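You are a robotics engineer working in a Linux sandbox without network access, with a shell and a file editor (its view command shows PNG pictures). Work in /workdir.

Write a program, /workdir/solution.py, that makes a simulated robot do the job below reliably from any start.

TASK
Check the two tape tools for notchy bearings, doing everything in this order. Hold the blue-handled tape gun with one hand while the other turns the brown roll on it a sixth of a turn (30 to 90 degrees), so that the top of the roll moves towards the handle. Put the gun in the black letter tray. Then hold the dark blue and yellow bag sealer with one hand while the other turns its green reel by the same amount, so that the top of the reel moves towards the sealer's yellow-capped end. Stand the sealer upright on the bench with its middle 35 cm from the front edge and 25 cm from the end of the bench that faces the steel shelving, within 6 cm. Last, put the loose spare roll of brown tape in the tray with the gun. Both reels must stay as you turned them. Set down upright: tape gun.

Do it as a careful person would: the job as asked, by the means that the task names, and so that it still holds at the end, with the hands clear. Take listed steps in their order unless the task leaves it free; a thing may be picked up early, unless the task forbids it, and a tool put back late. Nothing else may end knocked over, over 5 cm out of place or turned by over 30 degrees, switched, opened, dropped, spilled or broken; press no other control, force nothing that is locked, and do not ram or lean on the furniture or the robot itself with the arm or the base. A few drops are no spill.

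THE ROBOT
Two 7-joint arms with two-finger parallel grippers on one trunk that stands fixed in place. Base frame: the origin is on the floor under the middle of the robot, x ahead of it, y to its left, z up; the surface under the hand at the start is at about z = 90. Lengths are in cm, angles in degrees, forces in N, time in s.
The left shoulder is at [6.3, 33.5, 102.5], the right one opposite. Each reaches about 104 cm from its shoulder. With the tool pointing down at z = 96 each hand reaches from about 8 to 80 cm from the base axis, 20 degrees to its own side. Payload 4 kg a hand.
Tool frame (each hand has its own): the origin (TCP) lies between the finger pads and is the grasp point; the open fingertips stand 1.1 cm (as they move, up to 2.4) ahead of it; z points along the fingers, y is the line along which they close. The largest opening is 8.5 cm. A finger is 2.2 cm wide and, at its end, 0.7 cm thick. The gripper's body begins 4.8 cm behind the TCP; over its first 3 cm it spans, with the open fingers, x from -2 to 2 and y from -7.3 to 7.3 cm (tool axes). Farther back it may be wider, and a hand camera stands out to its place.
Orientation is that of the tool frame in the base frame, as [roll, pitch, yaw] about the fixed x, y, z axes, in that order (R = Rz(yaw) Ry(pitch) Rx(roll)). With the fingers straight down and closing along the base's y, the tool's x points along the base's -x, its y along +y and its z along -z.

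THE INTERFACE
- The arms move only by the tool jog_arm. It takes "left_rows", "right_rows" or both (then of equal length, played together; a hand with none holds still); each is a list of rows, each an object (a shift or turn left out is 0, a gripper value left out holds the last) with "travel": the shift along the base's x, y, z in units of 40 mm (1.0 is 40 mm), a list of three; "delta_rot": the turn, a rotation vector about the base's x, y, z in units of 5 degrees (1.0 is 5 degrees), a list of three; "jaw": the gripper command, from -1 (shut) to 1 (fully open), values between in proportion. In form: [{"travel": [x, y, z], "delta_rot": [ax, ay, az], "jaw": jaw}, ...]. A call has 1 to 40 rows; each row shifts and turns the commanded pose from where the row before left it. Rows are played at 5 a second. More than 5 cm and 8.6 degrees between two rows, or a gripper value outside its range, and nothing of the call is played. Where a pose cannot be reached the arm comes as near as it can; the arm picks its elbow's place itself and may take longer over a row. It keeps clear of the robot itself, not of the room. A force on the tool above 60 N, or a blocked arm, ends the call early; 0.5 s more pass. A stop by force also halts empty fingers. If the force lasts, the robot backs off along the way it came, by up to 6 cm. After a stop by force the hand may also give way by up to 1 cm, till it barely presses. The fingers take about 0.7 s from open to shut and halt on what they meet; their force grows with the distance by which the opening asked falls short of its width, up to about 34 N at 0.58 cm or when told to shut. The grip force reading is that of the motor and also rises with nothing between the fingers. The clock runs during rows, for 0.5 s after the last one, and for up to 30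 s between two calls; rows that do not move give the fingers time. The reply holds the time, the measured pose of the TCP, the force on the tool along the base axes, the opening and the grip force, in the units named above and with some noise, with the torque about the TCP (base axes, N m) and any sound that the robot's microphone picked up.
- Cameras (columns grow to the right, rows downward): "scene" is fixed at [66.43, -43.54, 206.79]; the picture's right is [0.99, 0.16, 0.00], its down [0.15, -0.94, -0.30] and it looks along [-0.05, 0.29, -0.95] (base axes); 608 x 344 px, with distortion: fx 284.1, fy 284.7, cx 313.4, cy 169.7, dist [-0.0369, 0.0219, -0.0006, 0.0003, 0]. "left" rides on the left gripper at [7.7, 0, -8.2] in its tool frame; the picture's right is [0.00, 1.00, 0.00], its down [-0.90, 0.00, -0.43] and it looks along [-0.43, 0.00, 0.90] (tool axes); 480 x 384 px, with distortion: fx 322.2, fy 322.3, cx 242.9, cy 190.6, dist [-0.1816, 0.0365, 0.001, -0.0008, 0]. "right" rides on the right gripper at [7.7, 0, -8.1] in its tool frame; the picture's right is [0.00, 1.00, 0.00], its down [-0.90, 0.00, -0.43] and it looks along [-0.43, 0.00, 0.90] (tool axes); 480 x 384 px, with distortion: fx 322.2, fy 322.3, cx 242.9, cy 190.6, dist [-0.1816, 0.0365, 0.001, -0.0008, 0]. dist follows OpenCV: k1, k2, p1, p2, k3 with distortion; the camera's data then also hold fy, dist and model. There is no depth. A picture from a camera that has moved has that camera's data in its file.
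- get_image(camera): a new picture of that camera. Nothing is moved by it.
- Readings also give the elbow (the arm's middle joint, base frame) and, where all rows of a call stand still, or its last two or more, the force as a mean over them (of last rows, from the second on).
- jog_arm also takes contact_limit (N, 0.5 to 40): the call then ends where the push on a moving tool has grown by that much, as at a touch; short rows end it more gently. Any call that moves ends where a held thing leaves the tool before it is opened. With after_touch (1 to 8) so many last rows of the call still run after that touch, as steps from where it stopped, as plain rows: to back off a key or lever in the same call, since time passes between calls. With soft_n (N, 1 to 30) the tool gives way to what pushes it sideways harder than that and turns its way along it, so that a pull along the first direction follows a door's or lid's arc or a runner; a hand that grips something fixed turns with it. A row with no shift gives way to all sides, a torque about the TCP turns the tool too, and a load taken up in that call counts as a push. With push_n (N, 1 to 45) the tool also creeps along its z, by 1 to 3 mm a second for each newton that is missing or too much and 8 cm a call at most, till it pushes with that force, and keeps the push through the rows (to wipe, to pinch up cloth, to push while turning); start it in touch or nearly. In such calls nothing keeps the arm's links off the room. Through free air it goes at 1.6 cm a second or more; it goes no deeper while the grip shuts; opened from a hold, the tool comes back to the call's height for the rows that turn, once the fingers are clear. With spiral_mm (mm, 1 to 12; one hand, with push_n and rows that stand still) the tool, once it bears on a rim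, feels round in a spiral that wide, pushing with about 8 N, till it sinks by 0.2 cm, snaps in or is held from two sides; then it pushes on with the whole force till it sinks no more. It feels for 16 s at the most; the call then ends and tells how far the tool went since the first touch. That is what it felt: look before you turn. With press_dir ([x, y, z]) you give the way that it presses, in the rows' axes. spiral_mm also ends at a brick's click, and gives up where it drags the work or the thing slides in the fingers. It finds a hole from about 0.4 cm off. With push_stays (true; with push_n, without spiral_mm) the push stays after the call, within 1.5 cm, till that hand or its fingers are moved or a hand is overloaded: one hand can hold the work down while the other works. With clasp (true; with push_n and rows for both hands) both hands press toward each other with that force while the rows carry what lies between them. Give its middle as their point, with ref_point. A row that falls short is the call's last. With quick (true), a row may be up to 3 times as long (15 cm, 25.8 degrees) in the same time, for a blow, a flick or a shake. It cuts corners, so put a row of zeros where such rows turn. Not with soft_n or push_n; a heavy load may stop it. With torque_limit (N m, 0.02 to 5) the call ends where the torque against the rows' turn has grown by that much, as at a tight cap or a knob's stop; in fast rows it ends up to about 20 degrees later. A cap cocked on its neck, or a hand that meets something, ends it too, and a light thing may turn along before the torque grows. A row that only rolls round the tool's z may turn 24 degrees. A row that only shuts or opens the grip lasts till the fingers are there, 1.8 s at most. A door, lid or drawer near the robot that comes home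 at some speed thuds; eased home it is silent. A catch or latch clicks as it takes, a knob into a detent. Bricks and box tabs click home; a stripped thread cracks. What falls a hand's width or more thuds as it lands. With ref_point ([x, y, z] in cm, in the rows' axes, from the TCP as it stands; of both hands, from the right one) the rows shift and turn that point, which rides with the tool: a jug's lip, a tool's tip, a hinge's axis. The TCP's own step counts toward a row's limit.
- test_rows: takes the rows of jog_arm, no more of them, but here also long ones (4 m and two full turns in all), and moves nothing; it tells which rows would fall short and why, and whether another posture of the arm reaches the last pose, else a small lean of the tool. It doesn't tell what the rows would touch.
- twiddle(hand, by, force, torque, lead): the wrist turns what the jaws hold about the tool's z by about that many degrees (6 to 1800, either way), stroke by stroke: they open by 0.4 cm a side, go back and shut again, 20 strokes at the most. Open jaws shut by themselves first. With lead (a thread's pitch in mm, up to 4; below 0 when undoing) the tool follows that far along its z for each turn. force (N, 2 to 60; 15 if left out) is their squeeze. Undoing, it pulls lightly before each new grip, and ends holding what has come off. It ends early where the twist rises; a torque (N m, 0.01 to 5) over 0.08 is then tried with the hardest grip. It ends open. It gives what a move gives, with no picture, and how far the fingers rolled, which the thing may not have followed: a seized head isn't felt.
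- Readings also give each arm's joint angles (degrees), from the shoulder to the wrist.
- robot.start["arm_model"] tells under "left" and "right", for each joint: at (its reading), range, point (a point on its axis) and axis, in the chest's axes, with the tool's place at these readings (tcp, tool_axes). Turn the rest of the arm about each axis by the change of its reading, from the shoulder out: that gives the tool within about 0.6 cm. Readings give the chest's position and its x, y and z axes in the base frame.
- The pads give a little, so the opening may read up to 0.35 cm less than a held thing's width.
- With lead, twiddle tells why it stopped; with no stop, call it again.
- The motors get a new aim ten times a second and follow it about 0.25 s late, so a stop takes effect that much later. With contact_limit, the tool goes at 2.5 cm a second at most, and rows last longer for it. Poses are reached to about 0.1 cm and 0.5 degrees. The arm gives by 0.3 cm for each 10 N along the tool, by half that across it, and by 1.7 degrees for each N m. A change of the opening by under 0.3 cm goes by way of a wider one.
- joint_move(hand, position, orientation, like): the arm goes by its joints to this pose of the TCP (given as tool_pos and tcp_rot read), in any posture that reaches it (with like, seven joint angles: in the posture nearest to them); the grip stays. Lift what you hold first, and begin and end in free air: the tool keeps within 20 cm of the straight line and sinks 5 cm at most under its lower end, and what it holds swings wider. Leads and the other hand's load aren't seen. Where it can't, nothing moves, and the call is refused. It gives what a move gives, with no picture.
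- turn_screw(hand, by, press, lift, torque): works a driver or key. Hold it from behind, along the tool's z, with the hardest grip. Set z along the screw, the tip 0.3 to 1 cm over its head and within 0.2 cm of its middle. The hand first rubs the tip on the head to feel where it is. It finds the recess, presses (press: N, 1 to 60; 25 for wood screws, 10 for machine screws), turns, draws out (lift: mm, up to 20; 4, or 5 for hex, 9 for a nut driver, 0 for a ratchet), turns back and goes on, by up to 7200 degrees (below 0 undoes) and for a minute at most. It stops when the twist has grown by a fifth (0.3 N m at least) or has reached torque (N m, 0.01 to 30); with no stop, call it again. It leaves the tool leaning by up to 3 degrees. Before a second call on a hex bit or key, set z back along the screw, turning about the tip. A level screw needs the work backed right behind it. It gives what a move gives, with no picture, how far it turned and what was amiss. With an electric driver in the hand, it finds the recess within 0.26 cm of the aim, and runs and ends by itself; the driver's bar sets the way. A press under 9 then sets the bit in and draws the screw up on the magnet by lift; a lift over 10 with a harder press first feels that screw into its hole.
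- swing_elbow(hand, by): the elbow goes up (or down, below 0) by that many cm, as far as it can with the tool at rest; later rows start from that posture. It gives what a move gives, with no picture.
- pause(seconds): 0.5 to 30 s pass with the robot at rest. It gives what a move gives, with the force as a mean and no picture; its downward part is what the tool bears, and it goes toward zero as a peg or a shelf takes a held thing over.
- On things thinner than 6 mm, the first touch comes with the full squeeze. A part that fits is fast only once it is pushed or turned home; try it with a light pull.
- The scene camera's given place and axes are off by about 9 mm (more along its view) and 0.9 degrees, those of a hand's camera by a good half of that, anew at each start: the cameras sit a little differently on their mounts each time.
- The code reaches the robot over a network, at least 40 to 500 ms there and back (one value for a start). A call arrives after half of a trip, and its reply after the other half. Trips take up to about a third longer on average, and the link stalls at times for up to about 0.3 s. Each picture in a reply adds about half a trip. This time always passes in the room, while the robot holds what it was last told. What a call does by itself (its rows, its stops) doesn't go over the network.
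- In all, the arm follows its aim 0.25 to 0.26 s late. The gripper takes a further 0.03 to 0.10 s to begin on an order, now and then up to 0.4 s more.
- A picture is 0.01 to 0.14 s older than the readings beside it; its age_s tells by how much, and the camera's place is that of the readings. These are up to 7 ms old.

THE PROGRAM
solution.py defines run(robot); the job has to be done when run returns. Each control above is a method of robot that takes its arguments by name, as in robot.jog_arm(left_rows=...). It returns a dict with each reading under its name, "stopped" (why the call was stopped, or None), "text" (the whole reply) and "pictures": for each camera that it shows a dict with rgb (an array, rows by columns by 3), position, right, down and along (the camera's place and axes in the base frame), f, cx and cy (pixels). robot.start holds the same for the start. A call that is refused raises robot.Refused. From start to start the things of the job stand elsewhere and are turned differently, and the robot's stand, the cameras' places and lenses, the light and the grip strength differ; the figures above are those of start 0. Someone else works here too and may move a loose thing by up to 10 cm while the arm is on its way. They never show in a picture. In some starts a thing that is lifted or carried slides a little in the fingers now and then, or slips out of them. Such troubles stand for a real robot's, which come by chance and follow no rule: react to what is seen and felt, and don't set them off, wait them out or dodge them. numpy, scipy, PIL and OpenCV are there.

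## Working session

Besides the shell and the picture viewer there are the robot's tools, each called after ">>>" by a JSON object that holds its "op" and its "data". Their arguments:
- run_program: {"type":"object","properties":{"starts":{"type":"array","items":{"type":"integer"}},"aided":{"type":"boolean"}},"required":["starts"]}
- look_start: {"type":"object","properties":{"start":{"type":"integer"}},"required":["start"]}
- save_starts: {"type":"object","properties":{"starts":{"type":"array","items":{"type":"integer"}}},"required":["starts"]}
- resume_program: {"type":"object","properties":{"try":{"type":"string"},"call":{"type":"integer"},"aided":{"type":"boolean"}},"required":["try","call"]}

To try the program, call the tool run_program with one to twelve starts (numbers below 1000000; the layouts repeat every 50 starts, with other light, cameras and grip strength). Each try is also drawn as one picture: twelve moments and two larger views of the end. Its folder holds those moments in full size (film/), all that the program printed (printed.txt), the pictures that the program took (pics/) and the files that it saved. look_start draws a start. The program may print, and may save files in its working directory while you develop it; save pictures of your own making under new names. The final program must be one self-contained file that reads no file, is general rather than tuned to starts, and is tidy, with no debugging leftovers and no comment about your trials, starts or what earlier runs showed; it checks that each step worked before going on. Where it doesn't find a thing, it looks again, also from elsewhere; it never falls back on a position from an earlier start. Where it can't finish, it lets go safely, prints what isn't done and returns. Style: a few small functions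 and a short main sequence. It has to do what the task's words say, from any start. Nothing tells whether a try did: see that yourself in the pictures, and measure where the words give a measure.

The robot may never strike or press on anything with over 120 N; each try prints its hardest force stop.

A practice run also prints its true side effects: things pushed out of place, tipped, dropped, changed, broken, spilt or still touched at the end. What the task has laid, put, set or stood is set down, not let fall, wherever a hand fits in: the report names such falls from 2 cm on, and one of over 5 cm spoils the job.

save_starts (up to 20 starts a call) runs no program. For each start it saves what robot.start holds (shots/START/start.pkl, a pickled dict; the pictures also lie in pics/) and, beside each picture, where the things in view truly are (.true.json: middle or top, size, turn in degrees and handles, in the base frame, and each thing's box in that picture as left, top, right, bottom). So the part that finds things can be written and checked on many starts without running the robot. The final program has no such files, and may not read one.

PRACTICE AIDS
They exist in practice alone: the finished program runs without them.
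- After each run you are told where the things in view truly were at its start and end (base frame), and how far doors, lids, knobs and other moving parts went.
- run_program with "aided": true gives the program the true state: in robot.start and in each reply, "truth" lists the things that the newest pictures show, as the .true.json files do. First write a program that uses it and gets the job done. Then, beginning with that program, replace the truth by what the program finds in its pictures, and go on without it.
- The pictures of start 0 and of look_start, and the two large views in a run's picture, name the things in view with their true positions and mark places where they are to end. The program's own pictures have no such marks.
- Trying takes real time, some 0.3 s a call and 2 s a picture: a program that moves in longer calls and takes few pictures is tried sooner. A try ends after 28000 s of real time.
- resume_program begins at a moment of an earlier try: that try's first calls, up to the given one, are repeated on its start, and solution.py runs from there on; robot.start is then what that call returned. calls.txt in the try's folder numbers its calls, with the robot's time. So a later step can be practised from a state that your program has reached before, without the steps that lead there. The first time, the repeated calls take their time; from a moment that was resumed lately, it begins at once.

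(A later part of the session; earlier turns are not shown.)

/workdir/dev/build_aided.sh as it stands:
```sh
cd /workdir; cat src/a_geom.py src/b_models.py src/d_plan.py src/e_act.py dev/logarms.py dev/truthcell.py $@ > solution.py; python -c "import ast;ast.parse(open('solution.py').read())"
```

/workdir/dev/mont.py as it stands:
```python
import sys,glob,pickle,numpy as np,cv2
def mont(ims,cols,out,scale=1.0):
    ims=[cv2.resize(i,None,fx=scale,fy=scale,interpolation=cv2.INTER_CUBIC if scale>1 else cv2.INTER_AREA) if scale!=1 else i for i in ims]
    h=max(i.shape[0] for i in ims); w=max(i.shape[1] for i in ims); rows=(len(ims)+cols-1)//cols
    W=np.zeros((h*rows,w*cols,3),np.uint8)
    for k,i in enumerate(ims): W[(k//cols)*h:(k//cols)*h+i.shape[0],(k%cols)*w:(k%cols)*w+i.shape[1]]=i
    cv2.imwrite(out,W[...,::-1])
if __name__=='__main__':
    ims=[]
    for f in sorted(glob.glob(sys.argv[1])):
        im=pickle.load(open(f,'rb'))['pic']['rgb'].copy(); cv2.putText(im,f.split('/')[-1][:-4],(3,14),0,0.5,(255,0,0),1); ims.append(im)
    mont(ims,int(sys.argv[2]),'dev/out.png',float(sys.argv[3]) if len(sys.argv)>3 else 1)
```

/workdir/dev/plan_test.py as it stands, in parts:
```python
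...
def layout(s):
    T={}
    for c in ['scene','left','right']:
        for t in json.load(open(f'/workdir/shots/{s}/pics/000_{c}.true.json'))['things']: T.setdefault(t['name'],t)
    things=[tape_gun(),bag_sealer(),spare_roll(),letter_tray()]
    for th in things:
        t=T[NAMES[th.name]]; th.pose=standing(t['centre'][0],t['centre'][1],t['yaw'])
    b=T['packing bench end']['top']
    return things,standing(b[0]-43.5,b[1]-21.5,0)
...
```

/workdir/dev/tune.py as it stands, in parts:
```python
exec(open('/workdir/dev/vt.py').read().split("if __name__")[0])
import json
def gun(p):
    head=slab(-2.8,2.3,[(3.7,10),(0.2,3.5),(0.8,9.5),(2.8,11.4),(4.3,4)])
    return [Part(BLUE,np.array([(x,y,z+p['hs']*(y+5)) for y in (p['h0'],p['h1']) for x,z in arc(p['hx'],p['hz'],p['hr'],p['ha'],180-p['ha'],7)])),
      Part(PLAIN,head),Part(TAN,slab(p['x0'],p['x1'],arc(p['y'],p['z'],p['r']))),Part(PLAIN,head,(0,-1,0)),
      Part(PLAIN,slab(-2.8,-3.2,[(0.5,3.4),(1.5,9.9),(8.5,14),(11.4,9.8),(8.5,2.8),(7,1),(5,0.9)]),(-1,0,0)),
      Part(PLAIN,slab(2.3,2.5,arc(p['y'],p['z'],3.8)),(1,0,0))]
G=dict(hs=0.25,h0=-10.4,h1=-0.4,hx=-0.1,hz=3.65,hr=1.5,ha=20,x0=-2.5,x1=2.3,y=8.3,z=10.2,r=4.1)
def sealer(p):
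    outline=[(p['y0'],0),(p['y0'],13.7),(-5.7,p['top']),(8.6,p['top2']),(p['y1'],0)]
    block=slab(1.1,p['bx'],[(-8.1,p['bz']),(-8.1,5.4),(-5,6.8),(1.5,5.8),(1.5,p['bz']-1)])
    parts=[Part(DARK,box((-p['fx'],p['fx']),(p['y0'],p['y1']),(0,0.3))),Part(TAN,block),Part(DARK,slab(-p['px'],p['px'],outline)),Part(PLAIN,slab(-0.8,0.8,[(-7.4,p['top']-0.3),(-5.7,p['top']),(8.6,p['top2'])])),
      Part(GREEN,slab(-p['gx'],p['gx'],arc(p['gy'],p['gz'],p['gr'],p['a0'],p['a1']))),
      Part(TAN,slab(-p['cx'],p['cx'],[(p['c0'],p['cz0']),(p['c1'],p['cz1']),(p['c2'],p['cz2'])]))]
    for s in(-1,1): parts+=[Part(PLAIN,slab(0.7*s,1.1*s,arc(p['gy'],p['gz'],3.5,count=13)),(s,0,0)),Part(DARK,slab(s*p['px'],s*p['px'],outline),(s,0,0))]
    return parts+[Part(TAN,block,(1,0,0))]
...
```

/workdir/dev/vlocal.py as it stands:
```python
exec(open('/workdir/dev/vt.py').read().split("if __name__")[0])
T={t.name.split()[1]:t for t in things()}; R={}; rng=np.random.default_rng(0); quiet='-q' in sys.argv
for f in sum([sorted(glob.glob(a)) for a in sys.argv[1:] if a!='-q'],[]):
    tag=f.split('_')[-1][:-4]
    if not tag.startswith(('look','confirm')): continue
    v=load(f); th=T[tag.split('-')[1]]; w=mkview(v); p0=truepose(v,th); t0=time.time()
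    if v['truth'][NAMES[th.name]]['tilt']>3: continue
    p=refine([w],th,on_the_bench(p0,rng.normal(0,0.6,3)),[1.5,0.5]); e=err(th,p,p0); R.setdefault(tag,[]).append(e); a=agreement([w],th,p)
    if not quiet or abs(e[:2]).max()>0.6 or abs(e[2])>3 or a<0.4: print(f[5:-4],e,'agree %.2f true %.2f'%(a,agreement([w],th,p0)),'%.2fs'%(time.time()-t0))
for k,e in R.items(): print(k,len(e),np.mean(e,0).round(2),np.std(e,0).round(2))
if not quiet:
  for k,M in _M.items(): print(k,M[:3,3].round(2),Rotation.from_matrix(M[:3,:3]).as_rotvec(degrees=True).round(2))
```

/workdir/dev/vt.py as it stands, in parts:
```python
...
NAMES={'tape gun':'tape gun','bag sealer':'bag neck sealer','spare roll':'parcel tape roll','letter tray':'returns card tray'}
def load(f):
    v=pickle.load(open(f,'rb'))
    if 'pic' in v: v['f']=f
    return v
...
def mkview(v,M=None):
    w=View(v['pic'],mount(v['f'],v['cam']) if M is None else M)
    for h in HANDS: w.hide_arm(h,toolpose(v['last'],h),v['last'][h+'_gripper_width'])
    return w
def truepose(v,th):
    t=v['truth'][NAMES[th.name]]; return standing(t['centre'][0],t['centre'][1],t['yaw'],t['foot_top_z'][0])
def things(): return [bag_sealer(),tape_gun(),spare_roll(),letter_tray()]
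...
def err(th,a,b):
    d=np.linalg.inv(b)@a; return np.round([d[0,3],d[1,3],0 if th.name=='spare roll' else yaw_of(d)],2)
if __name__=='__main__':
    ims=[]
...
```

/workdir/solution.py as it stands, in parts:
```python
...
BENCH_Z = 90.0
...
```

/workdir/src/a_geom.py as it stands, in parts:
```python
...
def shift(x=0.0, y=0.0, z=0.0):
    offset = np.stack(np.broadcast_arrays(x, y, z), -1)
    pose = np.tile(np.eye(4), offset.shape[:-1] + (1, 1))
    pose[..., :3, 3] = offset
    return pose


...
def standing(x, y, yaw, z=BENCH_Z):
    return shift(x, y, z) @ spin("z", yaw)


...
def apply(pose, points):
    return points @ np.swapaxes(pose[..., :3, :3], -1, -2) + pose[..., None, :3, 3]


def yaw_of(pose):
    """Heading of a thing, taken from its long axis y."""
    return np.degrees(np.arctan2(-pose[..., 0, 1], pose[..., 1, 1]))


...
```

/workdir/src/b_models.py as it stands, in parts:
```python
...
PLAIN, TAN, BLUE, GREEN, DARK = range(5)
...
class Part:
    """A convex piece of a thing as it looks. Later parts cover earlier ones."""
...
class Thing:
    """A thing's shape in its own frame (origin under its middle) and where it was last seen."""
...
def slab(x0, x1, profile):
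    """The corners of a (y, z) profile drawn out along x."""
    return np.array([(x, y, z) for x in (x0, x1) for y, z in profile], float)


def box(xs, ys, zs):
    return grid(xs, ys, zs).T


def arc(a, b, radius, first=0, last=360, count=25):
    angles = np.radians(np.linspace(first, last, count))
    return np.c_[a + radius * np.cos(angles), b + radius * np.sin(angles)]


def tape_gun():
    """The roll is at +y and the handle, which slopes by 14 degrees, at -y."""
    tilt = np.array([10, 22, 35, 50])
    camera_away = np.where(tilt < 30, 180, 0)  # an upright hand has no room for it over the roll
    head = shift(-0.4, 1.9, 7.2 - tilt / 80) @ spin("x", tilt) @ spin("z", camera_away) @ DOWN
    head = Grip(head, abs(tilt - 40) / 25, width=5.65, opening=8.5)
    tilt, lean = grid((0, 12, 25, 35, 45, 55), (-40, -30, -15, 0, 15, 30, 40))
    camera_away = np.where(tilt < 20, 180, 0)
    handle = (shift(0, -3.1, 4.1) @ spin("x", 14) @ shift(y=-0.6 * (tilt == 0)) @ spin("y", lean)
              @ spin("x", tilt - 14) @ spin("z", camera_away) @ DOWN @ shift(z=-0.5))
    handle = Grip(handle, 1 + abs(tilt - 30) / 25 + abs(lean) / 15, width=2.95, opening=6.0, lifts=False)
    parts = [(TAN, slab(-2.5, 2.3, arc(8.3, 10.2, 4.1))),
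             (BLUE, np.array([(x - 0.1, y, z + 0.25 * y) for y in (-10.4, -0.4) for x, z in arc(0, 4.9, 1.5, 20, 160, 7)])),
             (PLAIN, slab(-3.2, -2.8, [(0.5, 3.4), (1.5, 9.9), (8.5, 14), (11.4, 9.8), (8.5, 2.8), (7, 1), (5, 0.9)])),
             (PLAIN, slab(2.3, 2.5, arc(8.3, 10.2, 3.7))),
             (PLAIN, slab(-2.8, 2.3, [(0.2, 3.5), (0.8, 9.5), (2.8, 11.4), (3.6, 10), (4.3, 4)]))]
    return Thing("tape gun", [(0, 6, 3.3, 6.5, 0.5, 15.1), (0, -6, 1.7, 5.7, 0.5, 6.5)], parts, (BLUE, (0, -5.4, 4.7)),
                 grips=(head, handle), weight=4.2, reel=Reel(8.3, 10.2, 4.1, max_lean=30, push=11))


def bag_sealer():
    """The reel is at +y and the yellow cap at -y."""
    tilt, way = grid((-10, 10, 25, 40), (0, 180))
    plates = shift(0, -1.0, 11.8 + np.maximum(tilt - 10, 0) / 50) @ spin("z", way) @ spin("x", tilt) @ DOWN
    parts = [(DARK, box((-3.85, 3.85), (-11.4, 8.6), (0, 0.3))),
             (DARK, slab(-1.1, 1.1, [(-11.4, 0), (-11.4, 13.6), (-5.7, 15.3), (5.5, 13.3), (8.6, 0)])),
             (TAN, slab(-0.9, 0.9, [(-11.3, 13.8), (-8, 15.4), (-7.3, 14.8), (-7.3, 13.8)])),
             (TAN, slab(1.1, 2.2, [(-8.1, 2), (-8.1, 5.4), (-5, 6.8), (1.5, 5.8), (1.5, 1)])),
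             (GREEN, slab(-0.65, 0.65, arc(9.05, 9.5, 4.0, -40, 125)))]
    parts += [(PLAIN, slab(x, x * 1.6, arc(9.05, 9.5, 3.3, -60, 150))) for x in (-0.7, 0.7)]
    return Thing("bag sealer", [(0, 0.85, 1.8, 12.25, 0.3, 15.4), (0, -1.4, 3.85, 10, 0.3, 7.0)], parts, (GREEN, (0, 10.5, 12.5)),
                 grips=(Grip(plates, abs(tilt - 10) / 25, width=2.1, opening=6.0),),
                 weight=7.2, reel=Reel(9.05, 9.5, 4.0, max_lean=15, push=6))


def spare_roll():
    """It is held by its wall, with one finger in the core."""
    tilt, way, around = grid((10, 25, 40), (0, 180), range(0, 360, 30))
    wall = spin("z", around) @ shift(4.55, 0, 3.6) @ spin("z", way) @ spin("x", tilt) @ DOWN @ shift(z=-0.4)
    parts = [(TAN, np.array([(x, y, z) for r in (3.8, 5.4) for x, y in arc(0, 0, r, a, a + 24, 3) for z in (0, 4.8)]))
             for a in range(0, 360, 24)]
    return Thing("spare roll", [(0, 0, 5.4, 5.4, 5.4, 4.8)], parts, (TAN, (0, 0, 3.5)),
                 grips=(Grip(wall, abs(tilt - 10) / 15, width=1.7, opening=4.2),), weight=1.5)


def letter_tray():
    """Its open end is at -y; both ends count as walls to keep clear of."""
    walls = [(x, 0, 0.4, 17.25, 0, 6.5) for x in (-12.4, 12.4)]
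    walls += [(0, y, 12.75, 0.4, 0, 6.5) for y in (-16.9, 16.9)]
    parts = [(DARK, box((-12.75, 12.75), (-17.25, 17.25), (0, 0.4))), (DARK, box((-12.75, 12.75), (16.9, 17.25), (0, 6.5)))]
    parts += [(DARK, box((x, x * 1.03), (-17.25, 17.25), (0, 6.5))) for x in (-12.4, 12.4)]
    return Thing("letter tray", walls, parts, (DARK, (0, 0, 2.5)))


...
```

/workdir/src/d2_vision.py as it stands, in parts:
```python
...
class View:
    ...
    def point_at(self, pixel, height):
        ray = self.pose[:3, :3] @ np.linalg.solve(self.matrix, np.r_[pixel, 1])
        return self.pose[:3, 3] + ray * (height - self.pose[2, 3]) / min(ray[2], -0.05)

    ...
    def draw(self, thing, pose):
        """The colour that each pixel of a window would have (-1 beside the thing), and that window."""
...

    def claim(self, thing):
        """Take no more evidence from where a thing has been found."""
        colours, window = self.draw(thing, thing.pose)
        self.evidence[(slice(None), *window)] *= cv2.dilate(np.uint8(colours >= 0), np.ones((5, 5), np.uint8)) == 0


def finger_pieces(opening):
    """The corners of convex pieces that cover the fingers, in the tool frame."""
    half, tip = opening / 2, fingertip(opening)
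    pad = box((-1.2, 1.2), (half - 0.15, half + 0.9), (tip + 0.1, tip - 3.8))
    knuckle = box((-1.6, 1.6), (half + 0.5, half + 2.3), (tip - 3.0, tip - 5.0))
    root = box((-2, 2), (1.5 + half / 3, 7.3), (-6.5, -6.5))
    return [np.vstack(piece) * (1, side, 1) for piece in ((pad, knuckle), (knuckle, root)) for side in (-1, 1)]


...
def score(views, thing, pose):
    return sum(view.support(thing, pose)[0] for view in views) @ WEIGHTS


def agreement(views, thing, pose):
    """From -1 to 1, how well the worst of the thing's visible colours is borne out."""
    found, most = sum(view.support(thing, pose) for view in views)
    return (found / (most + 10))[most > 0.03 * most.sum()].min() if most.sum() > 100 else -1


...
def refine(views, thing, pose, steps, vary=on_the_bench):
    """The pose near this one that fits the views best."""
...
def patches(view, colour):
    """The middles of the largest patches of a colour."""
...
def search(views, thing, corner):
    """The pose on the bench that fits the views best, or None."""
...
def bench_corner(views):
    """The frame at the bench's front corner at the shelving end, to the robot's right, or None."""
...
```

```bash
cd /workdir && python - <<'E'
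s=open('src/b_models.py').read()
a=s.index("    parts = [(TAN, slab(-2.5, 2.3"); b=s.index('    return Thing("tape gun"')
s=s[:a]+'''    body = slab(-2.8, 2.3, [(3.7, 10), (0.2, 3.5), (0.8, 9.5), (2.8, 11.4), (4.3, 4)])
    strip = [(x, y, z + 0.22 * y) for y in (-10.1, -0.85) for x, z in arc(-0.4, 5.35, 1.43, 27, 153, 7)]
    side_plate = [(0.5, 3.4), (1.5, 9.9), (8.5, 14), (11.4, 9.8), (8.5, 2.8), (7, 1), (5, 0.9)]
    parts = [Part(BLUE, np.array(strip)), Part(PLAIN, body),
             Part(TAN, slab(-2.8, 2.1, arc(8.45, 10.5, 4.1))), Part(PLAIN, body, (0, -1, 0)),
             Part(PLAIN, slab(-2.8, -3.2, side_plate), (-1, 0, 0)),
             Part(PLAIN, slab(2.3, 2.5, arc(8.45, 10.5, 3.8)), (1, 0, 0))]
'''+s[b:]
a=s.index("    parts = [(DARK, box((-3.85"); b=s.index('    return Thing("bag sealer"')
s=s[:a]+'''    side = [(-11.2, 0), (-11.2, 13.7), (-5.7, 14.8), (8.6, 13.0), (8.4, 0)]
    block = slab(1.1, 2.1, [(-8.1, 2.3), (-8.1, 5.4), (-5, 6.8), (1.5, 5.8), (1.5, 1.3)])
    parts = [Part(DARK, box((-3.8, 3.8), (-11.2, 8.4), (0, 0.3))), Part(TAN, block), Part(DARK, slab(-1, 1, side)),
             Part(PLAIN, slab(-0.8, 0.8, [(-7.4, 14.5), (-5.7, 14.8), (8.6, 13.0)])),
             Part(GREEN, slab(-0.6, 0.6, arc(9.1, 9.8, 3.85, -15, 156))),
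             Part(TAN, slab(-0.9, 0.9, [(-11.4, 13.8), (-8.3, 15.1), (-7.7, 13.9)]))]
    for x in (-1, 1):
        parts += [Part(PLAIN, slab(0.7 * x, 1.1 * x, arc(9.1, 9.8, 3.5, count=13)), (x, 0, 0)),
                  Part(DARK, slab(x, x, side), (x, 0, 0))]
    parts += [Part(TAN, block, (1, 0, 0))]
'''+s[b:]
a=s.index("    parts = [(TAN, np.array([(x, y, z) for r in"); b=s.index('    return Thing("spare roll"')
s=s[:a]+'''    parts = [Part(TAN, np.array([(x, y, z) for r in (3.9, 5.35) for x, y in arc(0, 0, r, a, a + 24, 3)
                                 for z in (0.2, 4.9)])) for a in range(0, 360, 24)]
'''+s[b:]
s=s.replace("width=1.7, opening=4.2","width=1.9, opening=4.2")
a=s.index("    parts = [(DARK, box((-12.75"); b=s.index('    return Thing("letter tray"')
s=s[:a]+'''    parts = [Part(DARK, box((-12.3, 12.3), (-16.8, 17), (0, 0.4))), Part(DARK, box((-12.3, 12.3), (16.7, 17), (0, 6.5)))]
    parts += [Part(DARK, box((12 * x, 12.3 * x), (-16.8, 17), (0, 6.7))) for x in (-1, 1)]
'''+s[b:]
s=s.replace("handle = (shift(0, -3.1, 4.1)","handle = (shift(-0.3, -3.1, 4.1)")
open('src/b_models.py','w').write(s)
E
export OMP_NUM_THREADS=1; python dev/vlocal.py 'runs/011*/v*.pkl' ; ls runs/011_start0
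```

```text
011_start0/v003_right_look-gun [0.   0.01 0.39] agree 0.65 true 0.65 0.01s
011_start0/v004_right_confirm-gun [0.03 0.9  0.04] agree 0.74 true 0.63 0.01s
011_start0/v005_right_confirm-gun [ 0.12  1.32 -1.44] agree 0.74 true 0.45 0.02s
011_start0/v008_right_look-gun [ 0.1   0.1  -0.38] agree 0.67 true 0.66 0.01s
011_start0/v009_right_look-gun [-0.06  0.05  0.23] agree 0.58 true 0.56 0.01s
011_start0/v010_right_confirm-gun [-0.03 -0.14 -0.1 ] agree 0.63 true 0.65 0.01s
011_start0/v011_right_confirm-gun [-0.03 -0.05 -0.63] agree 0.76 true 0.75 0.02s
011_start0/v017_right_look-gun [-0.08  0.27  0.33] agree 0.74 true 0.69 0.01s
011_start0/v018_left_look-sealer [-0.   -0.09  0.13] agree 0.50 true 0.49 0.02s
011_start0/v019_left_confirm-sealer [-0.01  0.1   0.29] agree 0.49 true 0.47 0.02s
011_start0/v020_left_confirm-sealer [-0.06  0.02  0.43] agree 0.38 true 0.33 0.03s
011_start0/v023_left_look-sealer [ 0.04 -0.14 -0.4 ] agree 0.49 true 0.47 0.02s
011_start0/v024_right_look-sealer [0.07 0.06 0.01] agree 0.69 true 0.63 0.02s
011_start0/v025_right_confirm-sealer [ 0.09  0.3  -0.21] agree 0.65 true 0.30 0.02s
011_start0/v026_right_confirm-sealer [ 0.17 -0.08 -0.62] agree 0.86 true 0.76 0.02s
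011_start0/v036_right_look-sealer [ 0.11  0.22 -0.63] agree 0.81 true 0.59 0.02s
011_start0/v037_left_look-roll [-0.08 -0.02  0.  ] agree 0.75 true 0.73 0.02s
011_start0/v038_left_confirm-roll [-0.05 -0.    0.  ] agree 0.76 true 0.75 0.02s
011_start0/v039_left_confirm-roll [-0.07  0.11  0.  ] agree 0.89 true 0.86 0.03s
011_start0/v049_left_look-roll [-0.06 -0.03  0.  ] agree 0.76 true 0.75 0.02s
011_start0/v050_left_confirm-roll [-0.04 -0.02  0.  ] agree 0.74 true 0.74 0.02s
011_start0/v051_left_confirm-roll [-0.05  0.06  0.  ] agree 0.77 true 0.75 0.02s
011_start0/v055_left_look-roll [-0.12 -0.03  0.  ] agree 0.77 true 0.74 0.02s
011_start0/v056_left_confirm-roll [-0.12 -0.04  0.  ] agree 0.74 true 0.71 0.03s
011_start0/v057_left_confirm-roll [-0.1   0.06  0.  ] agree 0.79 true 0.76 0.03s
011_start0/v062_left_look-roll [-0.08 -0.01  0.  ] agree 0.80 true 0.79 0.02s
011_start1/v003_right_look-gun [0.14 0.07 0.21] agree 0.61 true 0.60 0.01s
011_start1/v004_right_confirm-gun [0.1  0.05 0.06] agree 0.78 true 0.78 0.01s
011_start1/v005_right_confirm-gun [ 0.12  0.06 -0.13] agree 0.70 true 0.68 0.02s
011_start1/v008_right_look-gun [ 0.03  0.05 -0.04] agree 0.67 true 0.66 0.01s
011_start1/v009_right_look-gun [ 0.06  0.9  -0.29] agree 0.68 true 0.52 0.01s
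011_start1/v010_right_confirm-gun [ 0.04  0.51 -0.11] agree 0.69 true 0.60 0.01s
011_start1/v011_right_confirm-gun [ 0.02  0.11 -0.36] agree 0.62 true 0.76 0.02s
011_start1/v017_right_look-gun [ 0.09 -0.12 -0.39] agree 0.64 true 0.61 0.01s
011_start1/v018_left_look-sealer [-0.03 -0.   -0.62] agree 0.59 true 0.60 0.02s
011_start1/v019_left_confirm-sealer [-0.03 -0.05 -0.55] agree 0.52 true 0.50 0.02s
011_start1/v020_left_confirm-sealer [-0.02 -0.21 -0.49] agree 0.77 true 0.75 0.02s
011_start1/v023_left_look-sealer [ 0.05  0.04 -0.29] agree 0.60 true 0.52 0.01s
011_start1/v024_right_look-sealer [ 0.03  0.04 -0.38] agree 0.76 true 0.75 0.02s
011_start1/v025_right_confirm-sealer [ 0.07  0.1  -0.57] agree 0.73 true 0.61 0.02s
011_start1/v026_right_confirm-sealer [ 0.06  0.13 -0.52] agree 0.85 true 0.81 0.02s
011_start1/v035_right_look-sealer [-0.    0.05 -0.44] agree 0.68 true 0.64 0.02s
011_start1/v036_right_look-roll [-0.02  0.03  0.  ] agree 0.82 true 0.81 0.02s
011_start1/v037_right_confirm-roll [-0.02  0.04  0.  ] agree 0.77 true 0.76 0.03s
011_start1/v038_right_confirm-roll [-0.04  0.01  0.  ] agree 0.85 true 0.85 0.03s
011_start1/v044_right_look-roll [ 0.02 -0.1   0.  ] agree 0.76 true 0.74 0.02s
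011_start13/v003_right_look-gun [ 0.1   0.22 -1.95] agree 0.62 true 0.52 0.01s
011_start13/v004_right_confirm-gun [ 0.09  0.39 -0.57] agree 0.71 true 0.64 0.01s
011_start13/v005_right_confirm-gun [ 0.16  1.08 -0.32] agree 0.67 true 0.34 0.02s
011_start13/v008_right_look-gun [ 0.13  0.19 -2.14] agree 0.63 true 0.52 0.01s
011_start13/v009_right_look-gun [-0.07 -0.25 -0.46] agree 0.77 true 0.74 0.01s
011_start13/v010_right_confirm-gun [-0.01  0.04 -0.11] agree 0.91 true 0.90 0.02s
011_start13/v011_right_confirm-gun [ 0.03  0.13 -0.65] agree 0.91 true 0.84 0.02s
011_start13/v018_right_look-gun [ 0.02 -0.25  0.46] agree 0.79 true 0.74 0.01s
011_start13/v019_left_look-gun [0.14 0.2  0.59] agree 0.55 true 0.53 0.01s
011_start13/v020_left_confirm-gun [0.11 0.13 0.63] agree 0.62 true 0.61 0.01s
011_start13/v021_left_confirm-gun [ 0.06 -0.02  0.65] agree 0.59 true 0.57 0.02s
011_start13/v029_left_look-gun [0.05 0.41 0.57] agree 0.65 true 0.62 0.01s
011_start13/v030_left_look-sealer [-0.02 -0.24  0.03] agree 0.47 true 0.40 0.02s
011_start13/v031_left_confirm-sealer [ 0.05 -0.27 -0.15] agree 0.41 true 0.37 0.02s
011_start13/v032_left_confirm-sealer [ 0.12 -0.3  -0.18] agree 0.78 true 0.60 0.02s
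011_start13/v035_left_look-sealer [-0.04 -0.12  0.01] agree 0.43 true 0.41 0.02s
011_start13/v036_right_look-sealer [ 0.04  0.18 -0.23] agree 0.67 true 0.68 0.02s
011_start13/v037_right_confirm-sealer [0.03 0.15 0.02] agree 0.60 true 0.52 0.02s
011_start13/v038_right_confirm-sealer [ 0.04 -0.05  0.21] agree 0.84 true 0.77 0.02s
011_start13/v046_right_look-sealer [ 0.02  0.12 -0.43] agree 0.85 true 0.76 0.02s
011_start13/v047_left_look-roll [-0.05 -0.19  0.  ] agree 0.78 true 0.72 0.03s
011_start13/v048_left_confirm-roll [-0.07 -0.17  0.  ] agree 0.79 true 0.75 0.03s
011_start13/v049_left_confirm-roll [ 0.   -0.15  0.  ] agree 0.89 true 0.85 0.03s
011_start13/v057_left_look-roll [ 0.03 -0.34  0.  ] agree 0.80 true 0.76 0.02s
look-gun 14 [ 0.05  0.13 -0.21] [0.07 0.28 0.83]
confirm-gun 14 [ 0.06  0.32 -0.22] [0.06 0.44 0.51]
look-sealer 12 [ 0.02  0.01 -0.27] [0.04 0.13 0.25]
confirm-sealer 12 [ 0.04 -0.01 -0.19] [0.06 0.17 0.35]
look-roll 8 [-0.04 -0.09  0.  ] [0.05 0.11 0.  ]
confirm-roll 10 [-0.06 -0.01  0.  ] [0.03 0.09 0.  ]
('runs/011_start0', 'right') [ 0.68 -0.04  0.26] [0.02 0.2  0.18]
('runs/011_start0', 'left') [-0.32 -0.18 -0.21] [ 0.03 -0.05  0.09]
('runs/011_start1', 'right') [-0.02 -0.54 -0.34] [0.09 0.06 0.27]
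('runs/011_start1', 'left') [ 0.35 -0.1  -0.8 ] [-0.01  0.02 -0.3 ]
('runs/011_start13', 'right') [-0.1  -0.29 -0.02] [0.06 0.04 0.28]
('runs/011_start13', 'left') [ 0.08  0.1  -0.26] [-0.03 -0.03 -0.25]
calls.txt
film
film.png
pics
printed.txt
solution.py
v000_left_survey.pkl
v001_right_survey.pkl
v002_scene_survey.pkl
v003_right_look-gun.pkl
v004_right_confirm-gun.pkl
v005_right_confirm-gun.pkl
v006_left_before-gun.pkl
v007_left_after-gun.pkl
v008_right_look-gun.pkl
v009_right_look-gun.pkl
v010_right_confirm-gun.pkl
v011_right_confirm-gun.pkl
v012_right_held-gun.pkl
v013_right_held-gun.pkl
v014_right_held-gun.pkl
v015_right_held-gun.pkl
v016_right_over-gun.pkl
v017_right_look-gun.pkl
v018_left_look-sealer.pkl
v019_left_confirm-sealer.pkl
v020_left_confirm-sealer.pkl
v021_right_before-sealer.pkl
v022_right_after-sealer.pkl
v023_left_look-sealer.pkl
v024_right_look-sealer.pkl
v025_right_confirm-sealer.pkl
v026_right_confirm-sealer.pkl
v027_right_held-sealer.pkl
v028_right_held-sealer.pkl
v029_right_held-sealer.pkl
v030_right_held-sealer.pkl
v031_right_held-sealer.pkl
v032_right_held-sealer.pkl
v033_right_held-sealer.pkl
v034_right_held-sealer.pkl
v035_right_over-sealer.pkl
v036_right_look-sealer.pkl
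v037_left_look-roll.pkl
v038_left_confirm-roll.pkl
v039_left_confirm-roll.pkl
v040_left_held-roll.pkl
v041_left_held-roll.pkl
v042_left_held-roll.pkl
v043_left_held-roll.pkl
v044_left_held-roll.pkl
v045_left_over-roll.pkl
v046_left_survey.pkl
v047_right_survey.pkl
v048_scene_survey.pkl
v049_left_look-roll.pkl
v050_left_confirm-roll.pkl
v051_left_confirm-roll.pkl
v052_left_survey.pkl
v053_right_survey.pkl
v054_scene_survey.pkl
v055_left_look-roll.pkl
v056_left_confirm-roll.pkl
v057_left_confirm-roll.pkl
v058_left_held-roll.pkl
v059_left_held-roll.pkl
v060_left_held-roll.pkl
v061_left_over-roll.pkl
v062_left_look-roll.pkl
v063_left_survey.pkl
v064_right_survey.pkl
v065_scene_survey.pkl
```

```bash
cd /workdir && export OMP_NUM_THREADS=1; python dev/vt.py 4 0.62 'runs/011_start0/v00[345]*' 'runs/011_start1/v009*' 'runs/011_start13/v00[35]*'
```

```text
(no output)
```

View /workdir/dev/out.png

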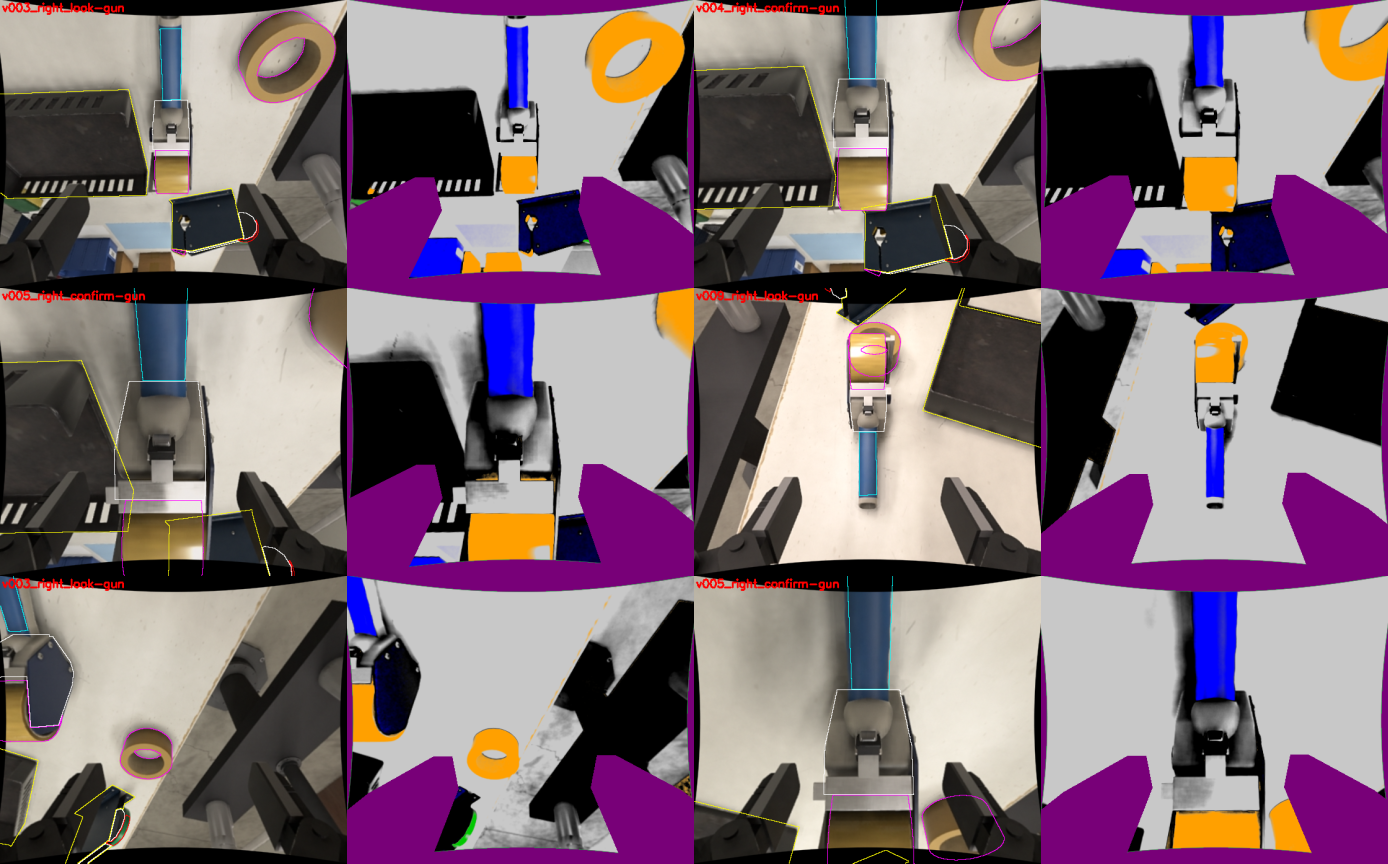

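```bash
cd /workdir && export OMP_NUM_THREADS=1; python - <<'E'
s=open('src/d2_vision.py').read()
old=s[s.index("    def claim(self, thing):"):s.index("def finger_pieces")]
new='''    def claim(self, thing):
        """Take no more evidence from where a thing has been found. What is in the tray still shows."""
        colours, window = self.draw(thing, thing.pose)
        layers = DARK if thing.mark[0] == DARK else slice(None)
        self.evidence[(layers, *window)] *= cv2.dilate(np.uint8(colours >= 0), np.ones((5, 5), np.uint8)) == 0


'''
open('src/d2_vision.py','w').write(s.replace(old,new))
s=open('dev/tune.py').read()
a=s.index("def gun(p)"); b=s.index("def sealer")
s=s[:a]+'''def gun(p):
    head=slab(-2.8,2.3,[(p['by'],p['bz']),(p['ny'],3.5),(p['my'],9.5),(2.8,11.4),(4.3,4)])
    return [Part(BLUE,np.array([(x,y,z+p['hs']*(y+5)) for y in (p['h0'],p['h1']) for x,z in arc(p['hx'],p['hz'],p['hr'],p['ha'],180-p['ha'],7)])),
      Part(PLAIN,head),Part(TAN,slab(p['x0'],p['x1'],arc(p['y'],p['z'],p['r']))),Part(PLAIN,head[[0,1,2,3,4,5,6,7,8,9]],(0,-1,p['fz'])),
      Part(PLAIN,slab(-2.8,-3.2,[(0.5,3.4),(1.5,9.9),(8.5,14),(11.4,9.8),(8.5,2.8),(7,1),(5,0.9)]),(-1,0,0)),
      Part(PLAIN,slab(2.3,2.5,arc(p['y'],p['z'],3.8)),(1,0,0))]
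G=dict(by=4.3,bz=11,ny=0.8,my=1.4,fz=0.1,hs=0.22,h0=-10.1,h1=-0.3,hx=-0.4,hz=4.25,hr=1.43,ha=27,x0=-2.8,x1=2.1,y=8.45,z=10.5,r=4.1)
'''+s[b:]
open('dev/tune.py','w').write(s)
E
time python dev/tune.py gun
```

```text
tape gun 76 0.8999702530807985
0.921834108646439 {'by': 4.3, 'bz': 11.15, 'ny': 1.84, 'my': 0.5, 'fz': -0.5, 'hs': 0.21, 'h0': -10.25, 'h1': -0.75, 'hx': -0.4, 'hz': 4.25, 'hr': 1.43, 'ha': 27, 'x0': -2.8, 'x1': 2.1, 'y': 8.45, 'z': 10.5, 'r': 4.1}
real	0m6.291s
user	0m6.222s
sys	0m1.005s
```

```bash
cd /workdir && export OMP_NUM_THREADS=1; python - <<'E'
s=open('src/b_models.py').read()
s=s.replace("[(3.7, 10), (0.2, 3.5), (0.8, 9.5), (2.8, 11.4), (4.3, 4)]","[(4.3, 11.1), (1.5, 3.5), (0.6, 9.5), (2.8, 11.4), (4.3, 4)]").replace("for y in (-10.1, -0.85) for x, z in arc(-0.4, 5.35","for y in (-10.25, -0.7) for x, z in arc(-0.4, 5.35").replace("Part(PLAIN, body, (0, -1, 0))","Part(PLAIN, body, (0, -1, -0.5))")
open('src/b_models.py','w').write(s)
s=open('dev/vlocal.py').read()
s=s.replace("t0=time.time()\n","t0=time.time()\n    for o in T.values():\n        if o is not th and NAMES[o.name] in v['truth']: o.pose=truepose(v,o); w.claim(o)\n")
open('dev/vlocal.py','w').write(s)
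E
python dev/vlocal.py 'runs/011*/v*.pkl' -q
```

```text
011_start0/v020_left_confirm-sealer [-0.06  0.02  0.43] agree 0.38 true 0.33 0.03s
look-gun 14 [ 0.04 -0.06 -0.17] [0.07 0.11 0.74]
confirm-gun 14 [0.04 0.   0.03] [0.05 0.16 0.33]
look-sealer 12 [ 0.02  0.01 -0.27] [0.04 0.13 0.25]
confirm-sealer 12 [ 0.04 -0.01 -0.19] [0.06 0.17 0.35]
look-roll 8 [-0.04 -0.09  0.  ] [0.05 0.11 0.  ]
confirm-roll 10 [-0.06 -0.01  0.  ] [0.03 0.09 0.  ]
```

```bash
cd /workdir && export OMP_NUM_THREADS=1; cat > dev/vglobal.py <<'E'
exec(open('/workdir/dev/vt.py').read().split("if __name__")[0])
import re
for f in sum([sorted(glob.glob(a+'/v*_left_survey.pkl')) for a in sys.argv[1:]],[]):
    n=int(re.search(r'v(\d+)_left',f).group(1)); d=f[:f.rindex('/')]
    vs=[load(f'{d}/v{n+k:03d}_{c}_survey.pkl') for k,c in enumerate(('left','right','scene'))]
    t0=time.time(); ws=[mkview(v) for v in vs]; v=vs[-1]
    b=v['truth']['packing bench end']['top']; corner=standing(b[0]-43.5,b[1]-21.5,0)
    c=bench_corner(ws); out=[f[5:-16],'corner',None if c is None else (np.linalg.inv(corner)@c@[35,25,0,1]-[35,25,0,1])[:2].round(1),'%.1fs'%(time.time()-t0)]
    for th in things():
        th.pose=search(ws,th,corner)
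        if th.pose is None: out+=[th.name,'NONE']; continue
        out+=[th.name[-4:],err(th,th.pose,truepose(v,th)).round(1),'%.2f'%agreement(ws,th,th.pose)]
        for w in ws: w.claim(th)
    print(*out,'%.1fs'%(time.time()-t0))
E
python dev/vglobal.py 'runs/*'
```

```text
007_start3/v000 corner [0.3 0.5] 0.1s bag sealer NONE  gun [ 0.2 -0.   0.3] 0.69 roll [ 0.1 -0.2  0. ] 0.63 tray [-0.2  0.5  0.1] 0.92 1.0s
011_start0/v000 corner [0.3 0.4] 0.1s bag sealer NONE  gun [-0.2  0.2 -0.3] 0.68 roll [ 0.2 -0.2  0. ] 0.69 tray [-0.3 -0.  -0.2] 0.91 1.1s
011_start0/v046 corner [-0.   0.3] 0.1s aler [ 0.2  0.1 -0.5] 0.58  gun [-0.1  0.4 -0.4] 0.73 roll [ 0.1 -0.4  0. ] 0.59 tray [-0.4  0.1 -0.1] 0.88 1.0s
011_start0/v052 corner [-0.   0.3] 0.1s aler [ 0.2  0.  -0.7] 0.57  gun [-0.1  0.3 -0.2] 0.72 roll [ 0.1 -0.4  0. ] 0.63 tray [-0.4  0.1 -0.1] 0.88 1.0s
011_start0/v063 corner [-0.   0.3] 0.1s aler [ 0.2  0.  -0.6] 0.57  gun [-0.1  0.5  0. ] 0.73 roll [-0.4 -0.4  0. ] 0.74 tray [-0.4  0.  -0.1] 0.85 1.0s
011_start1/v000 corner [ 0.  -0.8] 0.1s bag sealer NONE  gun [-0.1  0.1  0.6] 0.72 roll [0.2 0.1 0. ] 0.68 tray [ 0.  -0.2 -0.4] 0.89 1.0s
011_start1/v045 corner [ 0.  -0.8] 0.1s aler [ 0.2  0.1 -1. ] 0.51  gun [ 0.2  0.2 -0.5] 0.78 roll [-0.  -0.1  0. ] 0.71 tray [-0.  -0.3 -0.6] 0.83 1.0s
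011_start13/v000 corner [ 0.1 -0.9] 0.1s bag sealer NONE  gun [-0.1  0.1 -0.6] 0.56 roll [-0.   0.1  0. ] 0.39 tray [ 0.4 -0.2 -0.2] 0.89 1.0s
011_start13/v058 corner [ 0.1 -0.9] 0.1s aler [ 0.1  0.1 -1.8] 0.41  gun [ 0.6  0.4 -0.7] 0.63 roll [ 0.2 -0.3  0. ] 0.76 tray [ 0.5 -0.2 -0.8] 0.84 1.0s
```

```bash
cd /workdir && export OMP_NUM_THREADS=1; python dev/vt.py 4 0.62 'runs/011_start0/v00[01]*' 'runs/011_start1/v00[01]*' 'runs/011_start13/v00[01]*'
```

```text
(no output)
```

View /workdir/dev/out.png

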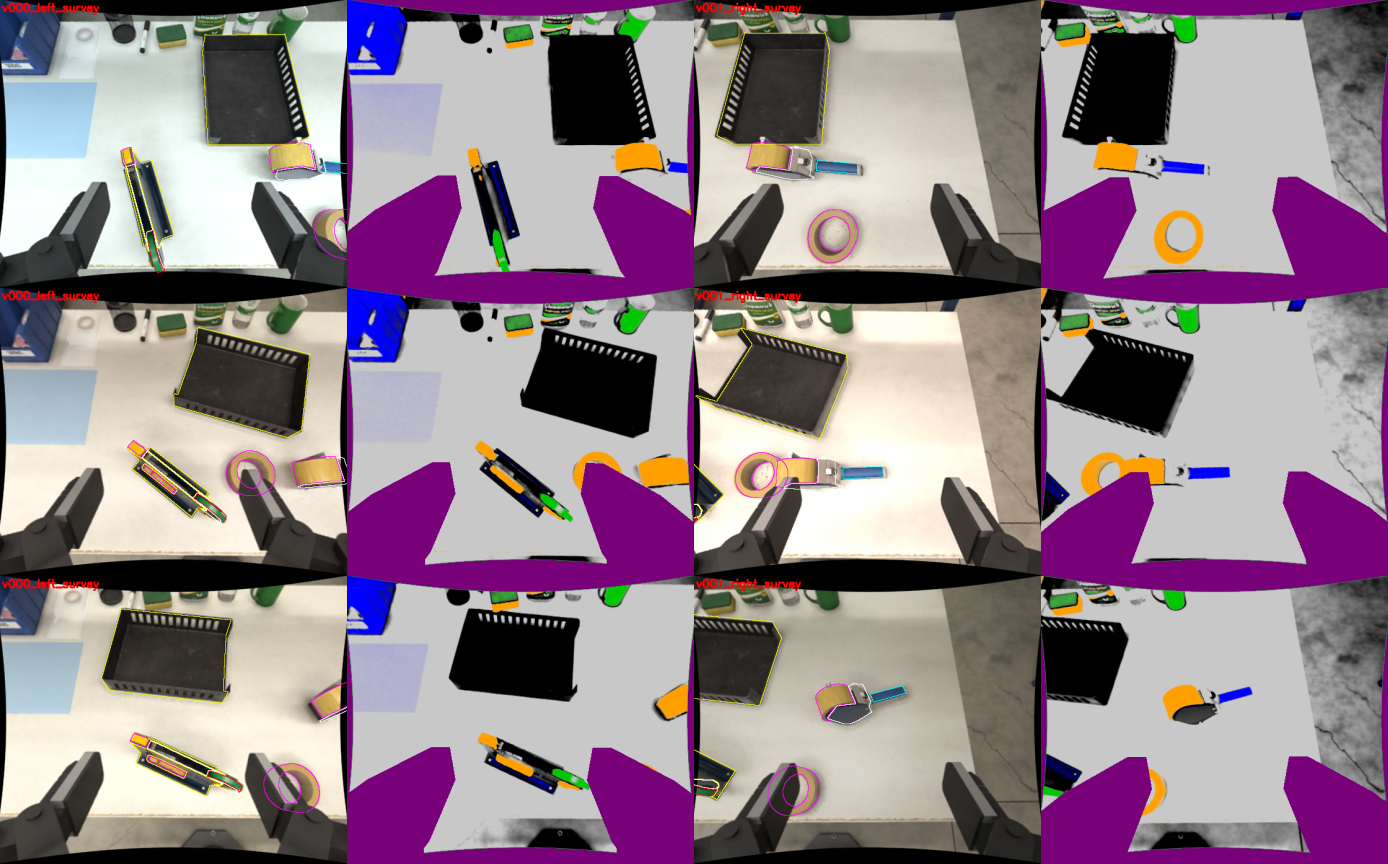

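```bash
cd /workdir && export OMP_NUM_THREADS=1; cat > /tmp/t.py <<'E'
exec(open('/workdir/dev/vt.py').read().split("if __name__")[0])
for d in ('runs/011_start0','runs/011_start1'):
    vs=[load(f'{d}/v{k:03d}_{c}_survey.pkl') for k,c in enumerate(('left','right','scene'))]
    ws=[mkview(v) for v in vs]; v=vs[-1]; th=bag_sealer(); p0=truepose(v,th)
    b=v['truth']['packing bench end']['top']; corner=standing(b[0]-43.5,b[1]-21.5,0)
    print('true',p0[:2,3],yaw_of(p0),score(ws,th,p0),agreement(ws,th,p0))
    colour, mark = th.mark
    for view in ws:
        for pixel in patches(view, colour):
            x, y, _ = place = view.point_at(pixel, BENCH_Z + mark[2])
            ahead, along, _ = apply(np.linalg.inv(corner), place[None])[0]
            if -6 < ahead < 66 and -6 < along < 112:
                poses = standing(x, y, np.arange(0, 360, 15)) @ shift(-mark[0], -mark[1])
                s,p=max(((score(ws, th, pose), pose) for pose in poses), key=lambda guess: guess[0])
                q=refine(ws,th,p,[3])
                print(np.round([ahead,along]),round(s),p[:2,3].round(),yaw_of(p).round(),'->',round(score(ws,th,q)),round(agreement(ws,th,q),2),q[:2,3].round(),yaw_of(q).round())
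E
python /tmp/t.py
```

```text
true [48.9 30.1] 108.0 3225.896530151367 0.49347318267822265
[60. 48.] 3177 [85. -4.] -105.0 -> 3317 -0.99 [85. -3.] -97.0
[ 6. 83.] 1208 [51. 31.] 105.0 -> 3772 0.55 [49. 30.] 108.0
[58. 80.] 1086 [93. 14.] -0.0 -> 6415 -0.98 [91.  5.] -6.0
[ 3. 82.] 2258 [48. 29.] 105.0 -> 3752 0.56 [49. 30.] 109.0
[61. 70.] 4964 [93.  5.] -15.0 -> 6390 -0.98 [91.  4.] -6.0
[62. 59.] 2913 [88. -1.] -60.0 -> 6386 -0.98 [91.  5.] -8.0
[58. 70.] 6090 [90.  5.] -15.0 -> 6416 -0.98 [91.  5.] -6.0
[59. 67.] 5360 [91.  2.] -15.0 -> 6388 -0.98 [91.  5.] -7.0
[65. 67.] 3710 [94.  3.] -30.0 -> 6361 -0.98 [91.  4.] -8.0
[59. 40.] 1060 [91. -5.] -165.0 -> 3283 -0.85 [91.  1.] -159.0
[58. 71.] 5899 [90.  5.] -15.0 -> 6375 -0.98 [91.  5.] -6.0
[62. 52.] 2792 [87. -3.] -90.0 -> 3358 -0.99 [86. -3.] -95.0
[58. 57.] 2684 [83. -0.] -75.0 -> 2837 -0.99 [82. -0.] -81.0
[61. 60.] 3249 [88. -2.] -45.0 -> 6413 -0.98 [91.  4.] -8.0
[58. 60.] 2737 [84. -0.] -60.0 -> 6136 -0.98 [90.  6.] -11.0
[60. 63.] 3787 [88.  0.] -45.0 -> 6396 -0.98 [91.  5.] -6.0
[63. 59.] 2509 [88.  1.] -75.0 -> 6388 -0.98 [91.  4.] -5.0
[66. 60.] 2738 [92.  0.] -60.0 -> 6336 -0.98 [91.  5.] -7.0
[ 7. 84.] -1570 [52. 32.] 105.0 -> 3765 0.55 [49. 30.] 109.0
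true [51.1 23.1] 143.0 3373.9765758514404 0.27074484049980274
[59. 48.] 2048 [83. -7.] -90.0 -> 2754 -0.99 [81. -5.] -86.0
[12. 72.] -662 [52. 27.] 150.0 -> 3691 0.38 [51. 23.] 143.0
[ 9. 69.] -219 [49. 23.] 150.0 -> 3769 0.38 [51. 23.] 142.0
[65. 67.] 975 [90. 10.] -75.0 -> 4771 -0.99 [80.  1.] -5.0
[59. 77.] 1303 [89. 13.] -30.0 -> 4690 -0.99 [82.  0.] -4.0
[60. 71.] 2976 [88.  8.] -45.0 -> 4751 -0.99 [81.  1.] -7.0
[56. 81.] 191 [86. 17.] -30.0 -> 4474 -0.99 [84.  0.] -12.0
[62. 59.] 1096 [87.  4.] -90.0 -> 4364 -0.99 [77.  9.] 12.0
[59. 80.] 318 [89. 15.] -30.0 -> 4722 -0.99 [81.  1.] -8.0
[58. 79.] 891 [90. 14.] -15.0 -> 4715 -0.99 [81.  2.] -1.0
[59. 40.] 310 [ 85. -10.] -120.0 -> 2712 -0.99 [82. -5.] -88.0
[59. 69.] 3018 [87.  6.] -45.0 -> 4734 -0.99 [80.  2.] -4.0
[61. 61.] 1421 [86.  4.] -75.0 -> 4626 -0.99 [80.  3.] -3.0
[57. 73.] 3383 [87.  9.] -30.0 -> 4681 -0.99 [82.  1.] -3.0
[62. 53.] 291 [87. -5.] -75.0 -> 4763 -0.99 [81.  1.] -8.0
[63. 50.] 349 [87. -5.] -90.0 -> 2758 -0.99 [81. -5.] -87.0
[59. 71.] 3499 [89.  7.] -30.0 -> 4709 -0.99 [82.  1.] -6.0
[11. 69.] -752 [51. 23.] 150.0 -> 3576 0.35 [51. 23.] 142.0
```

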